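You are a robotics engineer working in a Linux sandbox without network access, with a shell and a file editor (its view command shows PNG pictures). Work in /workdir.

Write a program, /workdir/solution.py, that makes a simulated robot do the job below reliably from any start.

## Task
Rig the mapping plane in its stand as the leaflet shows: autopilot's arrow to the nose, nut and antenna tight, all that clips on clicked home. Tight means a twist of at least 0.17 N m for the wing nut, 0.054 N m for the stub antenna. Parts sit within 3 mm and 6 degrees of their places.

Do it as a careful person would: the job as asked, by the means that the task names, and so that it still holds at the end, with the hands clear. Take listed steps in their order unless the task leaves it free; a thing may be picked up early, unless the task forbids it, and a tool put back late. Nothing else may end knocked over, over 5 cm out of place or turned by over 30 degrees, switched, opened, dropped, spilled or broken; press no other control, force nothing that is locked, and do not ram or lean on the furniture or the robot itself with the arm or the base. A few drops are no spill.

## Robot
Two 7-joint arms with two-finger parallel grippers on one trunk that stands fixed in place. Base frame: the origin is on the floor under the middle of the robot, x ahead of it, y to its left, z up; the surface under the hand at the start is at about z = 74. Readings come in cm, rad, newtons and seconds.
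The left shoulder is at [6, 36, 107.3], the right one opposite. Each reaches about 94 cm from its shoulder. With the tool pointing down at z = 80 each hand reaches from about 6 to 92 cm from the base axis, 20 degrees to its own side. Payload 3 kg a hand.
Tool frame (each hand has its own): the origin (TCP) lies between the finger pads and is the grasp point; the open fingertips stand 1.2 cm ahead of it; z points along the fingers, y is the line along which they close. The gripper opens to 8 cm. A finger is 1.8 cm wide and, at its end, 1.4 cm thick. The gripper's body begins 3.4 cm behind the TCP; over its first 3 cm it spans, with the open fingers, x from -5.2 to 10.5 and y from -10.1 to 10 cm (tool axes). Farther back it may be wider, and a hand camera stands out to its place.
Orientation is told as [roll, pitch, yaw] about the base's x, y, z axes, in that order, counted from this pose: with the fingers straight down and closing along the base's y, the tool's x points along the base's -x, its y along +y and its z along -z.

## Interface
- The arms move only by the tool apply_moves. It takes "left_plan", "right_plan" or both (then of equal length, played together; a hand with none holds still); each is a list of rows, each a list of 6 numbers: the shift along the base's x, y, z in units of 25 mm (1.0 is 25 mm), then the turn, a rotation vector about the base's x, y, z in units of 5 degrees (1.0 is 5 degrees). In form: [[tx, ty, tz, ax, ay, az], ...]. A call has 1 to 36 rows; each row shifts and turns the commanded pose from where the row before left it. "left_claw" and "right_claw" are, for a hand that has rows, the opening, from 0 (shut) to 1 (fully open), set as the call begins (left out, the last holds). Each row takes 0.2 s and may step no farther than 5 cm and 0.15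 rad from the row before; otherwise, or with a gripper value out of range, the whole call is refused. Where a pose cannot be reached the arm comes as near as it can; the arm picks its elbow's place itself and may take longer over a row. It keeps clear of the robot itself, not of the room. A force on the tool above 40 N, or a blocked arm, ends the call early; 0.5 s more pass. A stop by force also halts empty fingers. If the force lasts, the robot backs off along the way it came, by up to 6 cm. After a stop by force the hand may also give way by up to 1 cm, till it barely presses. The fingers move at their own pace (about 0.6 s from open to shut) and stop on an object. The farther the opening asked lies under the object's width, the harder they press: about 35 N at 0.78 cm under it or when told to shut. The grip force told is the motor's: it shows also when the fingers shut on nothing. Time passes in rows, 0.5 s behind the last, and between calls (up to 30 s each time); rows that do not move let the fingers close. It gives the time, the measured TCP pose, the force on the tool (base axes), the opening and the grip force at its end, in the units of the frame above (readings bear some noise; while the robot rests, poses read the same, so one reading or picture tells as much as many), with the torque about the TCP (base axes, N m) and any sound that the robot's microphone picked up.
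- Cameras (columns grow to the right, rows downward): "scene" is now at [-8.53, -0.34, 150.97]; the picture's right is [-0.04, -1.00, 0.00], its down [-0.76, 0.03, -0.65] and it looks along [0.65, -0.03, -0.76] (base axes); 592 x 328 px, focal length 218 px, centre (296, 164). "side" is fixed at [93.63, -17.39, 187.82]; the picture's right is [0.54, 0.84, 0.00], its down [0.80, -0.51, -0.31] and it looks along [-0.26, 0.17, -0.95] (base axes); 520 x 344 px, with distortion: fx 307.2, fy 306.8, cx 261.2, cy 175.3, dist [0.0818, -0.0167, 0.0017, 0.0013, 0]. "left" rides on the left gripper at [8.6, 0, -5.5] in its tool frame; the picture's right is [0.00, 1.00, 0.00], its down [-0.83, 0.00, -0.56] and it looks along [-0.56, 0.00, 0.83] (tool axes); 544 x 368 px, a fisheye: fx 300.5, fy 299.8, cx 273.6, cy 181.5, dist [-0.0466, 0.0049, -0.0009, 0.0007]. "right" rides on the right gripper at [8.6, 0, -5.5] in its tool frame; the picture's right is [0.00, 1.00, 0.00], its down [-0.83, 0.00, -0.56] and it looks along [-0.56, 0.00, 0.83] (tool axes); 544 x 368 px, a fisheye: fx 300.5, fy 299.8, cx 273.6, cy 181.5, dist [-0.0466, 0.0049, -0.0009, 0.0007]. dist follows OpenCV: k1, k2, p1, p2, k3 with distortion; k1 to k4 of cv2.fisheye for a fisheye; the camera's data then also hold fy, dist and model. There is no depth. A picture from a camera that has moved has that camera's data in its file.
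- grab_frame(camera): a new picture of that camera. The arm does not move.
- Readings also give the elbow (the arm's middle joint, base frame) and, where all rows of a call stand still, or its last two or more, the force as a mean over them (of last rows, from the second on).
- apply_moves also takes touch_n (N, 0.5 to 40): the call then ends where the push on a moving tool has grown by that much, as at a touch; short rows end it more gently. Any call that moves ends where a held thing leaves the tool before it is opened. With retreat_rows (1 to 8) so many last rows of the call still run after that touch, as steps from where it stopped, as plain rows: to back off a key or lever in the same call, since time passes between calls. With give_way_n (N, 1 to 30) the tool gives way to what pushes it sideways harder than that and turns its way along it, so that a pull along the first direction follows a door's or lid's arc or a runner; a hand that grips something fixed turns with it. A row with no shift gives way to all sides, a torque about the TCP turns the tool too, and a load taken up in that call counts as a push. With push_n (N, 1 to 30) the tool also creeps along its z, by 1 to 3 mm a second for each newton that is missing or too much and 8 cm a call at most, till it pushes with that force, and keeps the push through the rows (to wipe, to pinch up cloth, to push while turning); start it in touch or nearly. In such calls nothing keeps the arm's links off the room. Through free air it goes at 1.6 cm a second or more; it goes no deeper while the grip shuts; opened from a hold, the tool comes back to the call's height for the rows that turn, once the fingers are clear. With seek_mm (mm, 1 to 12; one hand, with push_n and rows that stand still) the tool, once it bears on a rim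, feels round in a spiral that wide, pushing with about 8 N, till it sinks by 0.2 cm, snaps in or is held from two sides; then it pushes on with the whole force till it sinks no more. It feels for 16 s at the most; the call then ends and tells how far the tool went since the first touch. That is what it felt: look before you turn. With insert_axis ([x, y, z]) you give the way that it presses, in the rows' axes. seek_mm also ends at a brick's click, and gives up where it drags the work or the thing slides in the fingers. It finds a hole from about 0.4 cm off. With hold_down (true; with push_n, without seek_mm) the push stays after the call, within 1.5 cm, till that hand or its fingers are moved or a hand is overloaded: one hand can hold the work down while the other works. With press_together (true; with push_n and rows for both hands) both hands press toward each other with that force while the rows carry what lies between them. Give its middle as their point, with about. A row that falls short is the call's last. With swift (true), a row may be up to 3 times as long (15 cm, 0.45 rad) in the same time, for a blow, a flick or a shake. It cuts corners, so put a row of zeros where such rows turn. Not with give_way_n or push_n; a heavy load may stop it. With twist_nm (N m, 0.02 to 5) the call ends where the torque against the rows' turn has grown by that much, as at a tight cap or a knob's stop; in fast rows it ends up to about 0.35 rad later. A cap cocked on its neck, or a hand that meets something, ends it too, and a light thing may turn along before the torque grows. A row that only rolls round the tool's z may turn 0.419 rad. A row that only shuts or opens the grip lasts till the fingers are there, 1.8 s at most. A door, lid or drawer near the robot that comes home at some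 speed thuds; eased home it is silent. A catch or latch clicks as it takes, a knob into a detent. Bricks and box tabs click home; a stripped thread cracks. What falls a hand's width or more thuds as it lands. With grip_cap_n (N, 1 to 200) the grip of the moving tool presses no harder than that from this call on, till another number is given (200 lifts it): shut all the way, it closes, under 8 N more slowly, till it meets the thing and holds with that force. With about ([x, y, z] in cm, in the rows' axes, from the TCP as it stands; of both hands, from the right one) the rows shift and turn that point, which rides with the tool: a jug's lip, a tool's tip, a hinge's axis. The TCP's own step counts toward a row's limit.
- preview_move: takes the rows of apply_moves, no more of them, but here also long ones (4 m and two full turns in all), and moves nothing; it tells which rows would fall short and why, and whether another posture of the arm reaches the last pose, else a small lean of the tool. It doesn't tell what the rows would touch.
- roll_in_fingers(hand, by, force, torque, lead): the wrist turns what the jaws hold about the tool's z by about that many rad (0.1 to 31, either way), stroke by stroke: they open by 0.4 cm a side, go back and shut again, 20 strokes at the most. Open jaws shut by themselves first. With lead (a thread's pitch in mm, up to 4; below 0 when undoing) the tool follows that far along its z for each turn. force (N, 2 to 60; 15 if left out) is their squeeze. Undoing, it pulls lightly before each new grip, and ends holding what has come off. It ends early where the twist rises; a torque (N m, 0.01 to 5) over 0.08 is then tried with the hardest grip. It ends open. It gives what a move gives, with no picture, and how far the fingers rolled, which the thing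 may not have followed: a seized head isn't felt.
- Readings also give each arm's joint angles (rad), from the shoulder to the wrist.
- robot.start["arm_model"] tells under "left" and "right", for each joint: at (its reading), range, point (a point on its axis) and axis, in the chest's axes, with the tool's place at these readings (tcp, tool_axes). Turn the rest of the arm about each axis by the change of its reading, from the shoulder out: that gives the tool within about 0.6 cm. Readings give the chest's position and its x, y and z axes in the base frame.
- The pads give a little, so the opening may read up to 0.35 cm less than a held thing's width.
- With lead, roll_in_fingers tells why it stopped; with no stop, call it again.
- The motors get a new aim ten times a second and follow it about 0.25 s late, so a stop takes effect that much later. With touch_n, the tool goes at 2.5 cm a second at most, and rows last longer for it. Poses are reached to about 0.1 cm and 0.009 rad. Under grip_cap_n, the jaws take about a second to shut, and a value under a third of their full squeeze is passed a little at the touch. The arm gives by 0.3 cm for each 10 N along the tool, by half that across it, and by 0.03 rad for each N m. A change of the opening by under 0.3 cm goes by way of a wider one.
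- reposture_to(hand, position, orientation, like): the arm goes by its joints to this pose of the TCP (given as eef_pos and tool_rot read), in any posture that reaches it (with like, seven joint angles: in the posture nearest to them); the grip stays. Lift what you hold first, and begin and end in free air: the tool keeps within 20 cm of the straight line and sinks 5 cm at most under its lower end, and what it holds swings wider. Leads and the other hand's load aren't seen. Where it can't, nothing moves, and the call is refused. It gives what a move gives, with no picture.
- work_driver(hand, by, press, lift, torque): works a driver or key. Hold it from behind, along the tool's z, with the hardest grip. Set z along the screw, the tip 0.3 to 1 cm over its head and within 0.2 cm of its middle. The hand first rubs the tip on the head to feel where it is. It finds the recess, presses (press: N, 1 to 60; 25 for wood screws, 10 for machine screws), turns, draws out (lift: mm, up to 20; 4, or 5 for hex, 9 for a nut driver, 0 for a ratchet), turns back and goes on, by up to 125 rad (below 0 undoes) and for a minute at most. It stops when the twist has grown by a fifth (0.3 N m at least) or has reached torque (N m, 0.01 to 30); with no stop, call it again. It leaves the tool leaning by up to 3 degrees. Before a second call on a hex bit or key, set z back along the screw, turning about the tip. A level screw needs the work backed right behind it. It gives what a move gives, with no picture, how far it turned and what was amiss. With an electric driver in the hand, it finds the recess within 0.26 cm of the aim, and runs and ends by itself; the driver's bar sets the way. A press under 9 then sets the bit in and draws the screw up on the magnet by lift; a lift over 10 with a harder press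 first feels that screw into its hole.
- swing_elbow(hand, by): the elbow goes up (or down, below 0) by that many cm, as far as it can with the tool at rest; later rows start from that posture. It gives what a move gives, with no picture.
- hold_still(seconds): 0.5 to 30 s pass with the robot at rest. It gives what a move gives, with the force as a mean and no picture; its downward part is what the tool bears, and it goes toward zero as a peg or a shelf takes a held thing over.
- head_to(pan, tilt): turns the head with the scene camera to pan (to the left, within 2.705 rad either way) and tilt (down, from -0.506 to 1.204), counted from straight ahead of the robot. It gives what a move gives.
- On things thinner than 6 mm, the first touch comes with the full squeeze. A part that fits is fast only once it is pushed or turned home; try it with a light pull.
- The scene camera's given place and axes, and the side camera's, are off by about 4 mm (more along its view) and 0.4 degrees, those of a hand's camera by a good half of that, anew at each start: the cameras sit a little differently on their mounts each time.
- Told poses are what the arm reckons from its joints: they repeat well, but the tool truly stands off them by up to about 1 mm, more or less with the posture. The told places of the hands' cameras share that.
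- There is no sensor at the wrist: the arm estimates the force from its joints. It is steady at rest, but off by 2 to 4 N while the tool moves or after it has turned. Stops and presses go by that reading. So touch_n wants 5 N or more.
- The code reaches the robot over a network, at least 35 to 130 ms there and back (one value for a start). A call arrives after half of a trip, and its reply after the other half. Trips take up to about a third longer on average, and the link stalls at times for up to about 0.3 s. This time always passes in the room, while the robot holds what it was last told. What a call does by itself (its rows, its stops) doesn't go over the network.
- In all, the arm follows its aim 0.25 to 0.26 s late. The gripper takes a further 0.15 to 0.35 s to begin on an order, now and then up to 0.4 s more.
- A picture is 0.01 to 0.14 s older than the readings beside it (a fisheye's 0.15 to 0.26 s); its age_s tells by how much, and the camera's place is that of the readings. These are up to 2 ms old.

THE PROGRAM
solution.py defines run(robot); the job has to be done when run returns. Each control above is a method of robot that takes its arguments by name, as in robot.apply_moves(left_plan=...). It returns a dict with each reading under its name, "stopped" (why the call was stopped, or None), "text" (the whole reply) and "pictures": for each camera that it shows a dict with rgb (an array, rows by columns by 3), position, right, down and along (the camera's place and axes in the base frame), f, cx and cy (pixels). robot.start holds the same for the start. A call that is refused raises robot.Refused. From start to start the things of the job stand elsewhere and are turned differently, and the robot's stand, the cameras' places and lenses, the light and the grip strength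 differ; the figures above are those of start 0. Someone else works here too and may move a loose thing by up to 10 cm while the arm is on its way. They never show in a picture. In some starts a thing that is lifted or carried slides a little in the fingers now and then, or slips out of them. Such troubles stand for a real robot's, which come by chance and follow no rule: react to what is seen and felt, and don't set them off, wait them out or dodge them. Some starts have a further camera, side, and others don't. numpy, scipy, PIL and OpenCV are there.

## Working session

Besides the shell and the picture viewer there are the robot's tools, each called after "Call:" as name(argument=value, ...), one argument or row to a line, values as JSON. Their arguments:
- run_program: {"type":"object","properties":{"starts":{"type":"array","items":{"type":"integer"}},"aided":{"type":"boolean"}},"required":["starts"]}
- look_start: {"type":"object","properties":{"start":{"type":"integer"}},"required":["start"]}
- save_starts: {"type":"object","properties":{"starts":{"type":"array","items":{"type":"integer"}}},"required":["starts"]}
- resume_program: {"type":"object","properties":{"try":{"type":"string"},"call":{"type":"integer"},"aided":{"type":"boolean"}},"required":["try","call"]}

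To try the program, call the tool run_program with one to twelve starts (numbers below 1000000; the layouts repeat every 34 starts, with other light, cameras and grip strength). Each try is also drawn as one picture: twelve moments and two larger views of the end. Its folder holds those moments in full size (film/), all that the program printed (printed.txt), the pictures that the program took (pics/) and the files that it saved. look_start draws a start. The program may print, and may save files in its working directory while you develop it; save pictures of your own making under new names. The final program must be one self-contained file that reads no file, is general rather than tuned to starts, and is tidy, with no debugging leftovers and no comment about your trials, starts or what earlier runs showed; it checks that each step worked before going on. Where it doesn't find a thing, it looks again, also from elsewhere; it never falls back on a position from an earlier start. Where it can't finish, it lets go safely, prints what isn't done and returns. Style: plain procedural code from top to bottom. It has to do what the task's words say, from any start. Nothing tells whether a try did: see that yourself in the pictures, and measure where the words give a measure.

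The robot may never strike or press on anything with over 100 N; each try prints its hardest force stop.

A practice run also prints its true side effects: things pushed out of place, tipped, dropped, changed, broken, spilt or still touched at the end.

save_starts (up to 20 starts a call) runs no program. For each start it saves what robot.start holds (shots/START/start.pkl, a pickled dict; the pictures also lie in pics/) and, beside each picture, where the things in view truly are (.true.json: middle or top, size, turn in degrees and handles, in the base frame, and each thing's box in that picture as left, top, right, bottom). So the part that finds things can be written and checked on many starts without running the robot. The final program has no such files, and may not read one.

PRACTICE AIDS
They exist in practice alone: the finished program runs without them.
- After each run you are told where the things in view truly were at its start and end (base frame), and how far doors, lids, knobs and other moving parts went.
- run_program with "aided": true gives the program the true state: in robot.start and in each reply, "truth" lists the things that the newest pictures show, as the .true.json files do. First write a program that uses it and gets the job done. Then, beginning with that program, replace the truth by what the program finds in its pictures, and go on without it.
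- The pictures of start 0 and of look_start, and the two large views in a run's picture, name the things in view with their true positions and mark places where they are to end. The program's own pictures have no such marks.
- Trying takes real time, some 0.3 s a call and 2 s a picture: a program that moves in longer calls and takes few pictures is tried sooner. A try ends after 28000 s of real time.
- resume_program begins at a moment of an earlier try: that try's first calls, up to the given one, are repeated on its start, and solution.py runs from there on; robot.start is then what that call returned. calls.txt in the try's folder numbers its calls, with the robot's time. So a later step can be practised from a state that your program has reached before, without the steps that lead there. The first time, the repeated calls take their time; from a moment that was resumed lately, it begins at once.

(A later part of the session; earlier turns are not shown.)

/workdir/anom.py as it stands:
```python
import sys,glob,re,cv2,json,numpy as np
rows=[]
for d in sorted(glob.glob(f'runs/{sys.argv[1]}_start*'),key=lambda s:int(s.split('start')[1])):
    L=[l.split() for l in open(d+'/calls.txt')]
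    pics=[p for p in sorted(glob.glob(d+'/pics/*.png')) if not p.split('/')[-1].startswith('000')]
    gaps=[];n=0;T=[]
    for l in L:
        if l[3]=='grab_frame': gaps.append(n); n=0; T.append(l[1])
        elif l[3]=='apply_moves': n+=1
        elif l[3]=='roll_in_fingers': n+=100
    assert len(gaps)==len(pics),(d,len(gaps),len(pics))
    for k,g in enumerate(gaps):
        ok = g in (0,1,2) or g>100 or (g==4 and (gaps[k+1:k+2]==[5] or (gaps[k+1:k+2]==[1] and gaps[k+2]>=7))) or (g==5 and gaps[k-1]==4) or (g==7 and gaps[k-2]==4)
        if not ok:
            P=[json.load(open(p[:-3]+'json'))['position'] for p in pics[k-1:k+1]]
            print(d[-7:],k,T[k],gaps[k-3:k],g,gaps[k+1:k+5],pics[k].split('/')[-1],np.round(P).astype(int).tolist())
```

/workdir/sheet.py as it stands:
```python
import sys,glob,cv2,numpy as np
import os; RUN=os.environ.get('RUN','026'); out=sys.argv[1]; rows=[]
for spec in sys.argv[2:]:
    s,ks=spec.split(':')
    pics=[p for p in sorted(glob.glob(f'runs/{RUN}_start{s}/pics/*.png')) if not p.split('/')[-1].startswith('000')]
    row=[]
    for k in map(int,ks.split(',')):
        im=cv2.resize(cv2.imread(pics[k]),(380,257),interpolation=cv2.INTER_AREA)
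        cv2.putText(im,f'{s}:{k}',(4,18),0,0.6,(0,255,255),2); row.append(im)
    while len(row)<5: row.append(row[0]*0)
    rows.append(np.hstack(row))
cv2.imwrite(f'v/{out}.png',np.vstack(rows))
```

View /workdir/v/a1.png

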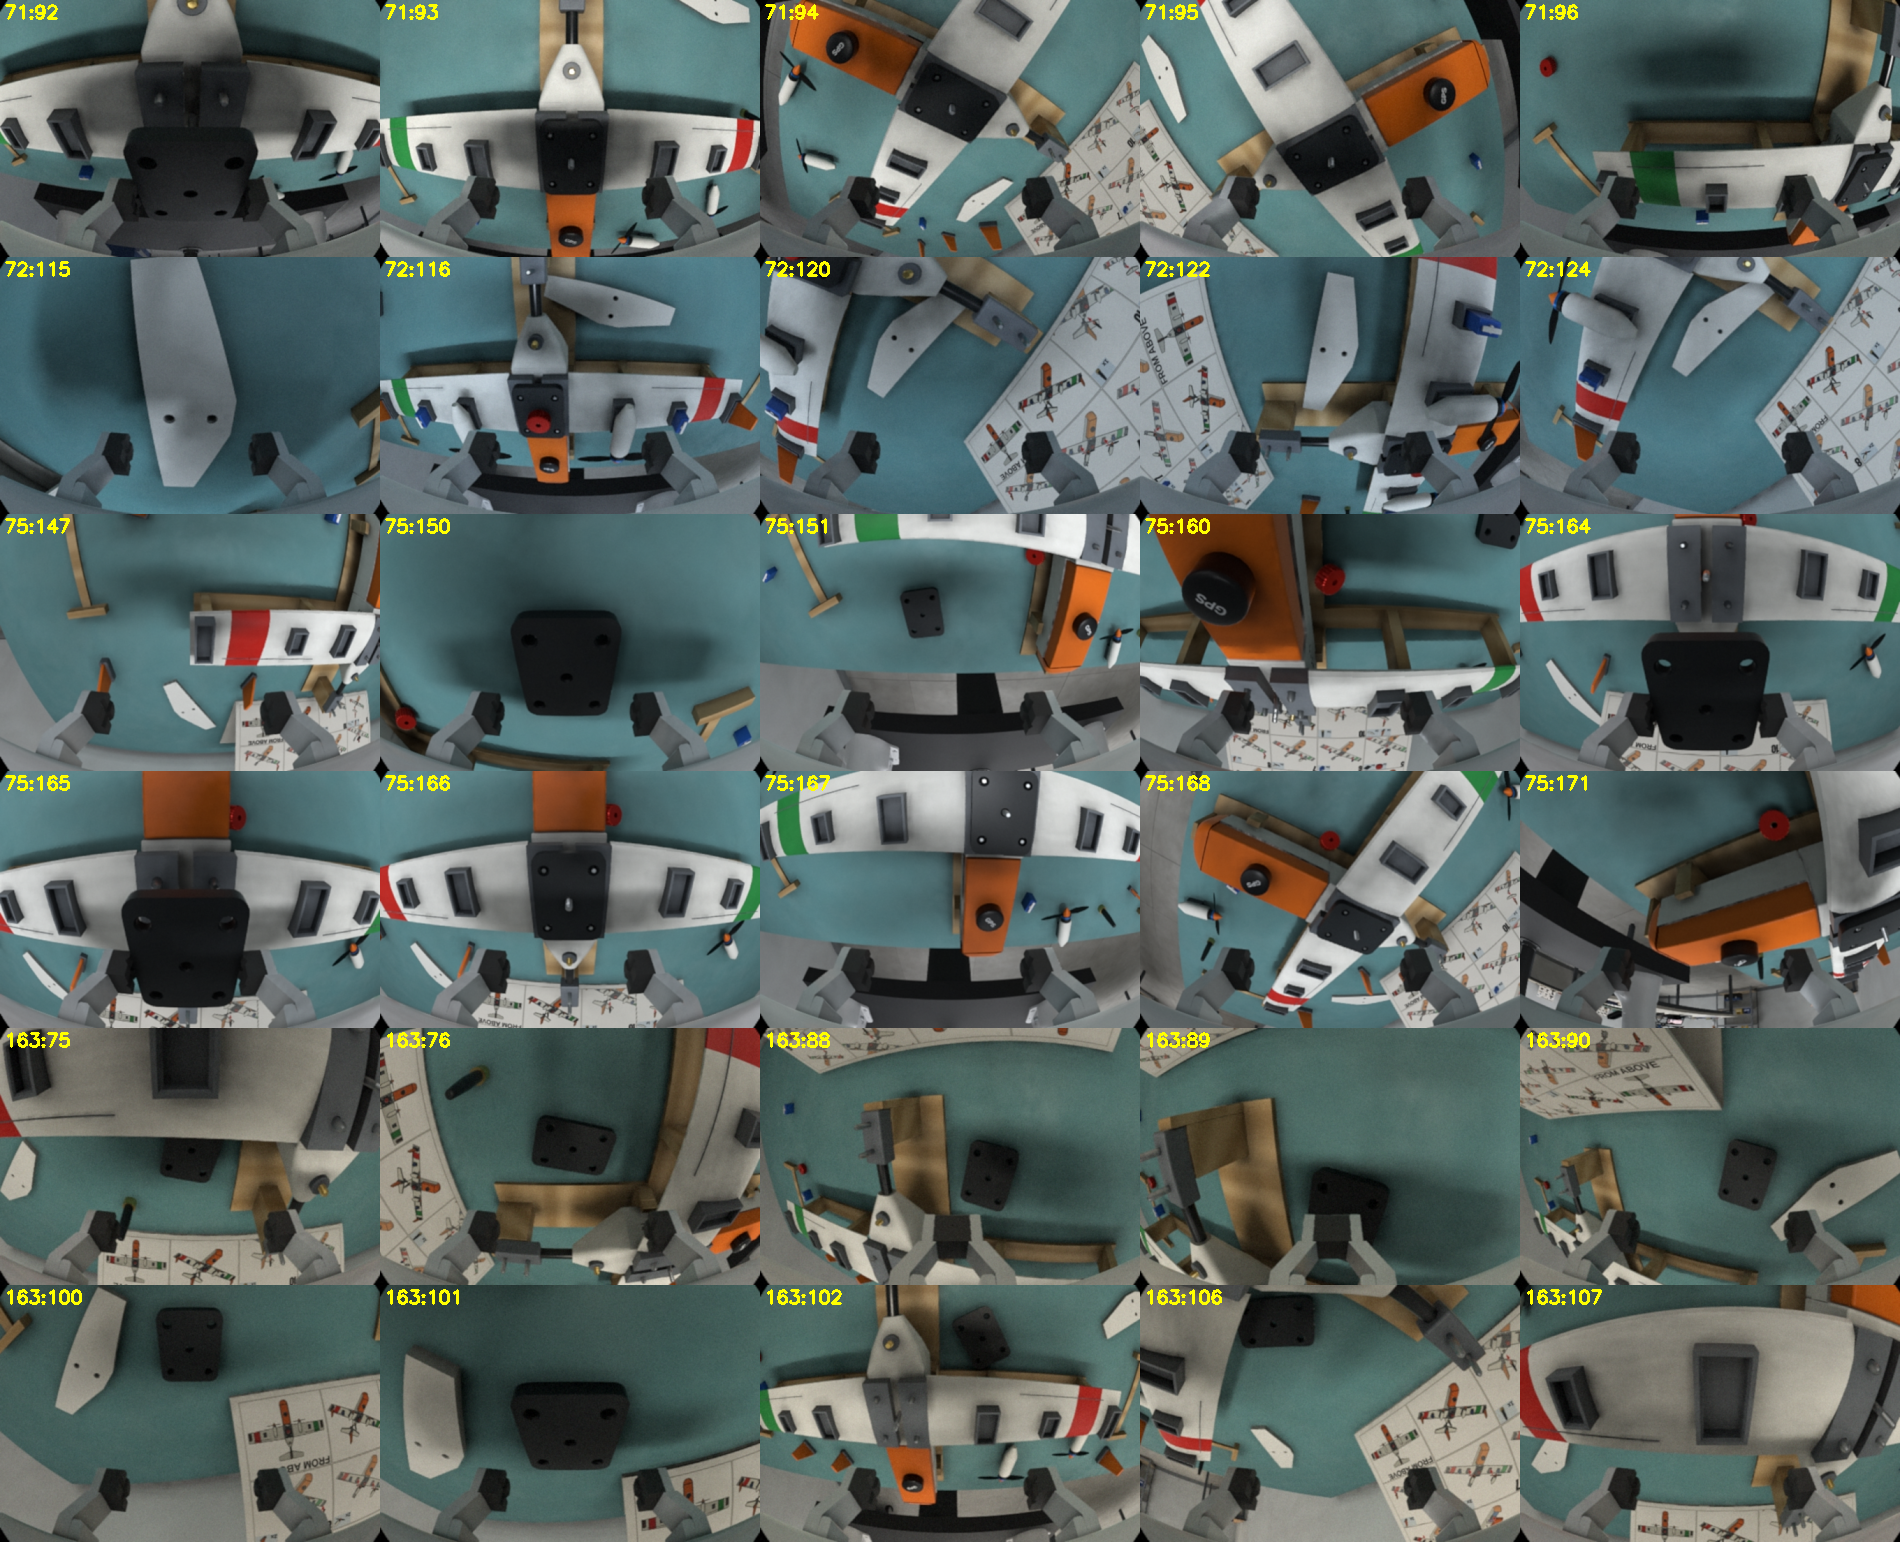

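```bash
cd /workdir && python anom.py 026 | grep -E "t153" | cut -c1-110; python anom.py 026 | grep -E "t75" | head -3 | cut -c1-110;  python anom.py 026 | grep -E "t154" | head -16| cut -c1-110
```

```text
tart153 19 68.9 [7, 1, 1] 3 [1, 1, 1, 1] 056_left.png [[66, 25, 85], [80, 32, 101]]
tart153 37 178.2 [5, 1, 1] 6 [1, 7, 2, 1] 121_left.png [[63, 29, 95], [63, 29, 85]]
tart153 39 192.6 [1, 6, 1] 7 [2, 1, 4, 5] 133_left.png [[72, 0, 96], [72, 0, 92]]
tart153 50 311.1 [5, 1, 1] 10 [2, 1, 4, 5] 182_right.png [[86, -10, 95], [86, -10, 85]]
tart153 92 596.3 [7, 2, 1] 9 [1, 1, 1, 2] 350_right.png [[83, -26, 90], [83, -26, 81]]
tart153 101 682.1 [1, 1, 1] 8 [1, 1, 1, 1] 383_right.png [[75, -31, 95], [74, -31, 86]]
tart153 115 775.0 [5, 1, 1] 3 [1, 1, 1, 2] 430_right.png [[87, -13, 96], [87, -13, 88]]
tart153 124 832.6 [1, 1, 1] 4 [4, 1, 1, 1] 454_right.png [[71, -8, 98], [70, -8, 91]]
tart153 125 839.6 [1, 1, 4] 4 [1, 1, 1, 1] 460_right.png [[70, -8, 91], [89, -48, 97]]
tart153 139 923.9 [1, 7, 1] 3 [1, 1, 1, 1] 505_right.png [[62, -9, 99], [64, -44, 93]]
tart153 147 979.0 [1, 1, 1] 4 [1, 1, 1, 1] 524_right.png [[67, -32, 94], [78, -22, 95]]
tart153 190 1422.4 [4, 1, 7] 3 [1, 4, 1, 7] 689_right.png [[61, 9, 95], [61, 9, 99]]
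tart153 207 1538.5 [7, 1, 1] 13 [1, 1, 4, 5] 756_right.png [[85, -35, 92], [85, -35, 83]]
tart153 214 1599.7 [5, 1, 1] 4 [1, 6, 3, 3] 790_right.png [[53, -40, 97], [53, -40, 87]]
tart153 216 1615.8 [1, 4, 1] 6 [3, 3, 1, 1] 797_right.png [[85, 1, 103], [86, 5, 98]]
tart153 217 1624.6 [4, 1, 6] 3 [3, 1, 1, 1] 805_right.png [[86, 5, 98], [86, 5, 100]]
tart153 218 1631.4 [1, 6, 3] 3 [1, 1, 1, 1] 809_right.png [[86, 5, 100], [79, -56, 88]]
tart153 227 1693.0 [1, 1, 1] 9 [1, 1, 1, 1] 833_right.png [[79, -61, 88], [80, -61, 79]]
tart153 236 1748.4 [1, 1, 1] 4 [1, 1, 1, 1] 864_right.png [[80, -61, 88], [80, -61, 79]]
tart153 245 1804.1 [1, 1, 1] 4 [1, 1, 1, 1] 890_right.png [[80, -61, 88], [80, -61, 79]]
tart153 254 1859.5 [1, 1, 1] 4 [1, 1, 1, 1] 915_right.png [[80, -61, 88], [80, -61, 78]]
tart153 263 1914.8 [1, 1, 1] 4 [7, 1, 2, 1] 939_right.png [[80, -61, 88], [80, -61, 79]]
tart153 264 1927.9 [1, 1, 4] 7 [1, 2, 1, 1] 945_right.png [[80, -61, 79], [82, -51, 96]]
start75 41 211.8 [4, 5, 1] 3 [1, 1, 1, 1] 166_right.png [[71, -63, 93], [86, -57, 101]]
start75 55 287.9 [1, 1, 1] 3 [1, 1, 1, 1] 201_right.png [[37, -59, 92], [48, -71, 92]]
start75 80 433.1 [4, 5, 1] 3 [1, 1, 1, 1] 274_left.png [[55, 55, 93], [68, 48, 101]]
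tart154 19 67.6 [7, 1, 1] 3 [1, 1, 1, 1] 057_left.png [[41, 22, 86], [56, 18, 101]]
tart154 38 206.0 [7, 2, 1] 9 [2, 1, 4, 1] 101_right.png [[62, 22, 98], [51, 0, 94]]
tart154 59 343.3 [5, 1, 1] 7 [1, 1, 1, 1] 106_left.png [[69, 14, 93], [61, 39, 95]]
tart154 68 400.2 [1, 1, 1] 5 [1, 7, 2, 1] 1090_left.png [[61, 39, 86], [80, 7, 101]]
tart154 70 415.2 [1, 5, 1] 7 [2, 1, 4, 5] 1095_left.png [[69, 18, 101], [58, 7, 101]]
tart154 98 629.3 [5, 1, 1] 7 [1, 1, 1, 1] 1158_left.png [[80, 7, 101], [69, 18, 101]]
tart154 113 745.1 [1, 1, 1] 3 [1, 1, 1, 1] 1193_right.png [[72, 0, 91], [76, -10, 101]]
tart154 128 841.6 [1, 1, 1] 3 [1, 1, 1, 1] 1230_right.png [[64, -46, 94], [77, -10, 96]]
tart154 138 901.1 [1, 1, 1] 3 [2, 1, 1, 1] 1255_left.png [[39, 56, 101], [39, 34, 101]]
tart154 145 948.7 [1, 2, 1] 3 [1, 1, 1, 4] 1272_right.png [[55, -9, 93], [66, -21, 93]]
tart154 194 1437.4 [7, 2, 1] 7 [1, 1, 1, 1] 1395_left.png [[69, 17, 92], [58, 28, 92]]
tart154 211 1545.4 [1, 1, 1] 7 [7, 1, 1, 1] 1443_left.png [[79, 8, 101], [79, -8, 101]]
tart154 212 1563.5 [1, 1, 7] 7 [1, 1, 1, 1] 1448_right.png [[79, -8, 101], [84, -24, 93]]
tart154 226 1661.7 [1, 4, 1] 8 [8, 2, 1, 4] 1480_left.png [[39, 26, 101], [39, 4, 101]]
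tart154 227 1683.1 [4, 1, 8] 8 [2, 1, 4, 1] 1482_left.png [[39, 4, 101], [77, -9, 99]]
tart154 237 1772.0 [1, 4, 1] 8 [1, 1, 4, 1] 1506_left.png [[57, 28, 92], [46, 17, 92]]
```

```bash
cd /workdir && sed -i "s#sorted(glob.glob(d+'/pics/\*.png'))#sorted(glob.glob(d+'/pics/*.png'),key=lambda p:int(p.split('/')[-1].split('_')[0]))#" anom.py && sed -i "s#/pics/\*.png'))#/pics/*.png'),key=lambda p:int(p.split('/')[-1].split('_')[0]))#" sheet.py && python sheet.py a1 153:91,92,100,101,114 153:123,124,125,138,139 153:215,216,217,218,226 153:227,235,263,264,268 154:1,11,97,98,110 75:0,10,75,77,80
```

```text
(no output)
```

View /workdir/v/a1.png

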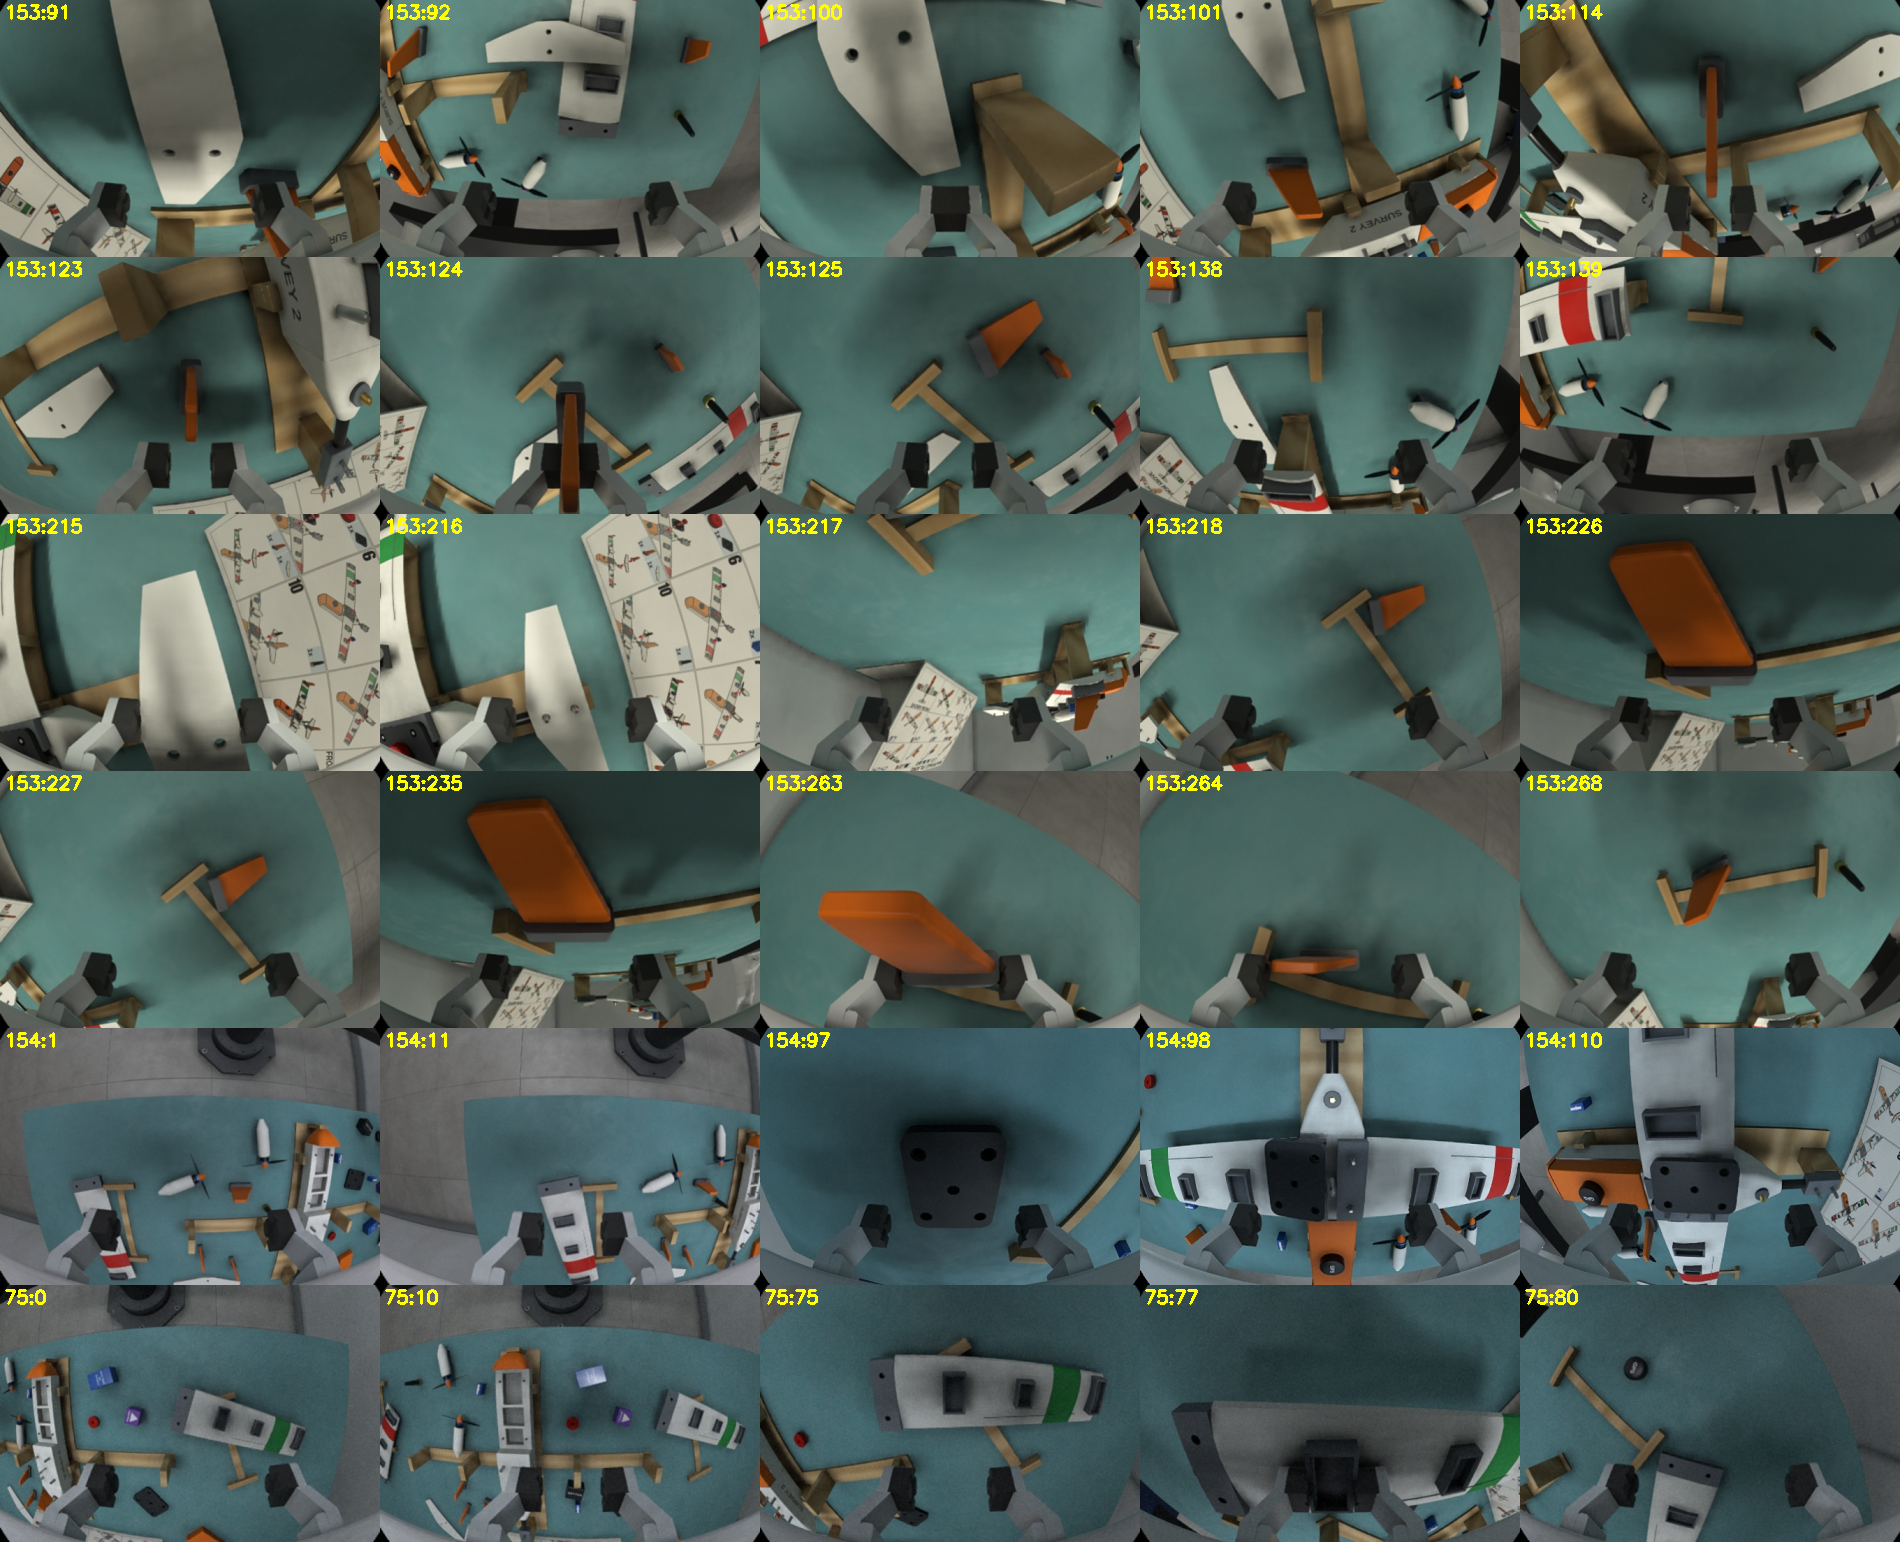

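```bash
cd /workdir && python - <<'E'
import glob,cv2,numpy as np
def P(run,s): return [p for p in sorted(glob.glob(f'runs/{run}_start{s}/pics/*.png'),key=lambda p:int(p.split('/')[-1].split('_')[0])) if not p.split('/')[-1].startswith('000')]
p=P('026',153)
ks=[90,91,97,100,210,213]
T=[]
for k in ks:
    im=cv2.imread(p[k]); cv2.putText(im,str(k),(4,18),0,0.6,(0,255,255),2); T.append(im)
cv2.imwrite('v/a1.png',np.vstack([np.hstack(T[:3]),np.hstack(T[3:])]))
E
cat t6.py | head -50; cat drops.py | head -70; cat sim.py | head -60; grep -n "FALLEN" -A8 src/40_search.py | head -40
```

```text
from sim import *
from dbg1 import setup
import io,contextlib
rng=np.random.default_rng(int(sys.argv[1])); bad=0
kinds=[k for k in FALLEN if not k.endswith('wing')]+['clamp','tailplane','fin','winglet','antenna','servo','pod']
for i in range(int(sys.argv[2])):
    kind=kinds[rng.integers(len(kinds))]
    s=rng.choice(sorted(WW)); F=setup(s)
    ps=[t for t in loose_parts() if t.kind==kind]
    if not ps: continue
    p=ps[rng.integers(len(ps))]; n=p.step
    for t in loose_parts():
        if t.step<n: t.pose=seat_pose(STEPS[t.step]); t.seated=True
        t.staged=True
    job.things=[t for t in job.things if t.seated or t is p or n<5 or abs((middle_of(t)-F[:3,3])[1])>30]
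    downs=[-UP]+FALLEN.get(kind,[]); down=downs[rng.integers(len(downs))]
    room=room_around(poses_of(p))
    for _ in range(1000):
        c=F[:3,3]+[rng.uniform(-24,24),rng.uniform(-25,25),0]
        pose=raised(shift(*c[:2])@turn(z=rng.random()*6.3)@resting(kind,SAME,down),job.table)
        if room[map_cells(carry(pose,MODELS[kind].skin))].min()>0.1: break
    if len(sys.argv)>3 and str(i) not in sys.argv[3:]: continue
    p.pose=pose; t=time.time(); o=io.StringIO(); ok=False; m=(middle_of(p)-F[:3,3])[:2].round()
    with contextlib.redirect_stdout(o):
      try:
        for k in range(6):
            if advance(n): ok=True; break
        else: print('!!LOOP',end=' ')
      except Trouble as e: print('!!FAIL',end=' ')
    bad+=not ok
    if not ok or len(sys.argv)>3: print(i,'x0=%.0f'%F[0,3],kind,np.round(down,1),m,o.getvalue()[:110],'%.0fs'%(time.time()-t),flush=True)
print('bad',bad)
import re,glob,pickle,numpy as np,sys
from dev import *
out=[]
for f in sorted(glob.glob('runs/0*_start*')):
    r=int(f[5:8])
    if r not in map(int,sys.argv[1:]): continue
    try: L=open(f+'/log.txt').read()
    except: continue
    try: loadstate(f[5:],0)
    except Exception as e: continue
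    F=thing_called('fuselage').pose[:3,3]
    for m in re.finditer(r'TROUBLE (.*held thing left.*|.*slipped out)',L):
        pre=L[:m.start()]; kind=re.findall(r'\npick (.*?) (?:left|right) cost',pre)[-1]; step=re.findall(r'==== step (\d+)',pre)[-1]
        i=pre.rfind('\npick '); calls=re.findall(r'#\d+ .*?\[([-\d. ]+)\] F.*?G(\d+)',pre[i:])
        P=[np.array(c[0].split(),float) for c in calls if int(c[1])>5]
        e=re.search(r'examined '+kind+r' (0\.[4-9]\d|1\.\d\d) \[([-\d. ]+)\] up \[([-\d. ]+)\]',L[m.end():])
        s=f'{f[5:]:13s} {step:>2s} {kind:10s} pick {(P[0]-F)[:2].round()} drop {(P[-1]-F).round()}'
        if e: s+=f' -> {(np.array(e[2].split(),float)-F).round()} up {np.array(e[3].split(),float).round(1)}'
        print(re.sub(r'\.(?=[ \]])','',re.sub(r' +',' ',s)))
from dev import *
import dev
st=pickle.load(open('shots/0/start.pkl','rb')); dev.survey=lambda:0; begin(Record(start=st)); WW=pickle.load(open('worlds.pkl','rb'))
def pick(part,plan):
    job.load=Record(part=part,plan=plan,tilt=slant(part.pose@plan.tool)/DEG,cost=0); job.hand=plan.hand
def down(goal): l=job.load; print(f'[{l.part.kind} t{l.tilt:.0f}'+(' ASKEW %.1f'%l.plan.hold.cost+str(l.plan.hold.ways[0].round(1))+' f%.1f'%l.plan.hold.floor)*(ASKEW in l.plan.hold.uses)+']',end=' '); l.part.pose=raised(at_rest(l.part.kind,goal),job.table); job.load=None; lean(goal)%(np.pi/2)>.3 and print(f"L{lean(goal)/DEG:.0f} s{slant(goal@l.plan.tool)/DEG:.0f}",end=" ")
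def put(step,part,plan):
    pick(part,plan); goal=plan.goal
    l=job.load; l.part.pose=seat_pose(step); l.part.seated=True; job.load=None
    if l.plan.cost>4.5 or lean(goal)>.02: print(f'{l.part.kind}({l.plan.cost:.1f} t{l.tilt:.0f} L{lean(goal)/DEG:.0f})',end=' ')
def sl(part,plan): print(f'[SLIDE {part.kind} {length(plan.way):.0f} o{plan.opening:.0f} t{slant(part.pose@plan.tool)/DEG:.0f}]',end=' '); part.pose=shift(*plan.way)@part.pose
dev.pick_up,dev.set_down,dev.put_in,dev.slide=pick,down,put,sl
def play(W):
    job.things=[new_thing(*w) for w in W]; job.top=np.zeros(MAP_SIZE,bool); F=W[0][1]
    a,b=map_cells(np.array([[F[0,3]-25.5,F[1,3]-70],[F[0,3]+47,F[1,3]+70]])); job.top[a[0]:a[1],b[0]:b[1]]=1
    for n in {t.step for t in loose_parts()}: part_for(n)
    for n,step in enumerate(STEPS):
        if not any(t.kind==step.kind for t in loose_parts()): job.things.append(new_thing(step.kind,seat_pose(step))); job.things[-1].seated=True; continue
        try:
            for i in range(14):
                if advance(n): break
            else: raise Trouble('loop')
        except Trouble as e:
            p=part_for(n); print('!!FAIL',step.kind,e,middle_of(p).round(),end=' '); p.pose=seat_pose(step); p.seated=True
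if __name__=='__main__':
  for s in map(int,sys.argv[1:]):
    if s in WW: t=time.time(); print(s,end=': '); play(WW[s]); print('%.0fs'%(time.time()-t),flush=True)
136:FALLEN = {**dict.fromkeys(("battery", "camera", "autopilot", "hatch", "servo", "gps", "nut"), SIDES + TOP),
137-          "green wing": TOP, "red wing": TOP, "pod": TOP + [(0.46, 0.87, -0.2), (0.46, -0.87, -0.2)],
138-          "winglet": [(0, 1, 0.08), (0, -1, 0.08), (0.99, 0, -0.143), (-0.852, 0, 0.523)],
139-          "fin": [(0, 1, 0.08), (0, -1, 0.08), (1, 0, -0.049), (-0.913, 0, 0.408)],
140-          "antenna": [(0, 1, 0.1), (0, -1, 0.1)]}
141-ANY_SIDE = [down for down in itertools.product((-1, 0, 1), repeat=3) if any(down)]
142-
143-
144-def at_rest(kind, pose):
--
146:    return resting(kind, pose, min([-UP, *FALLEN.get(kind, ())], key=lambda down: pose[2, :3] @ down))
147-
148-
149-def is_propped(kind, pose):
150-    """Whether the part leans on something."""
151-    return length(turn_between(pose, at_rest(kind, pose))) > 3 * DEG
152-
153-
154-FLAT = [1.0, 1.0, 0.08, 0.01, 0.01, 0.3]
--
202:        yield tipped([-UP, *FALLEN.get(kind, ())]), FLAT
203-    for pose in likely_poses(volume, kind, SAME, count + 6):
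204-        yield [pose], FLAT
205-    if fallen:
206-        yield tipped(ANY_SIDE), LOOSE
207-
208-
209-def runs_through(kind, pose, others):
210-    """Whether much of the thing would lie inside another."""
```

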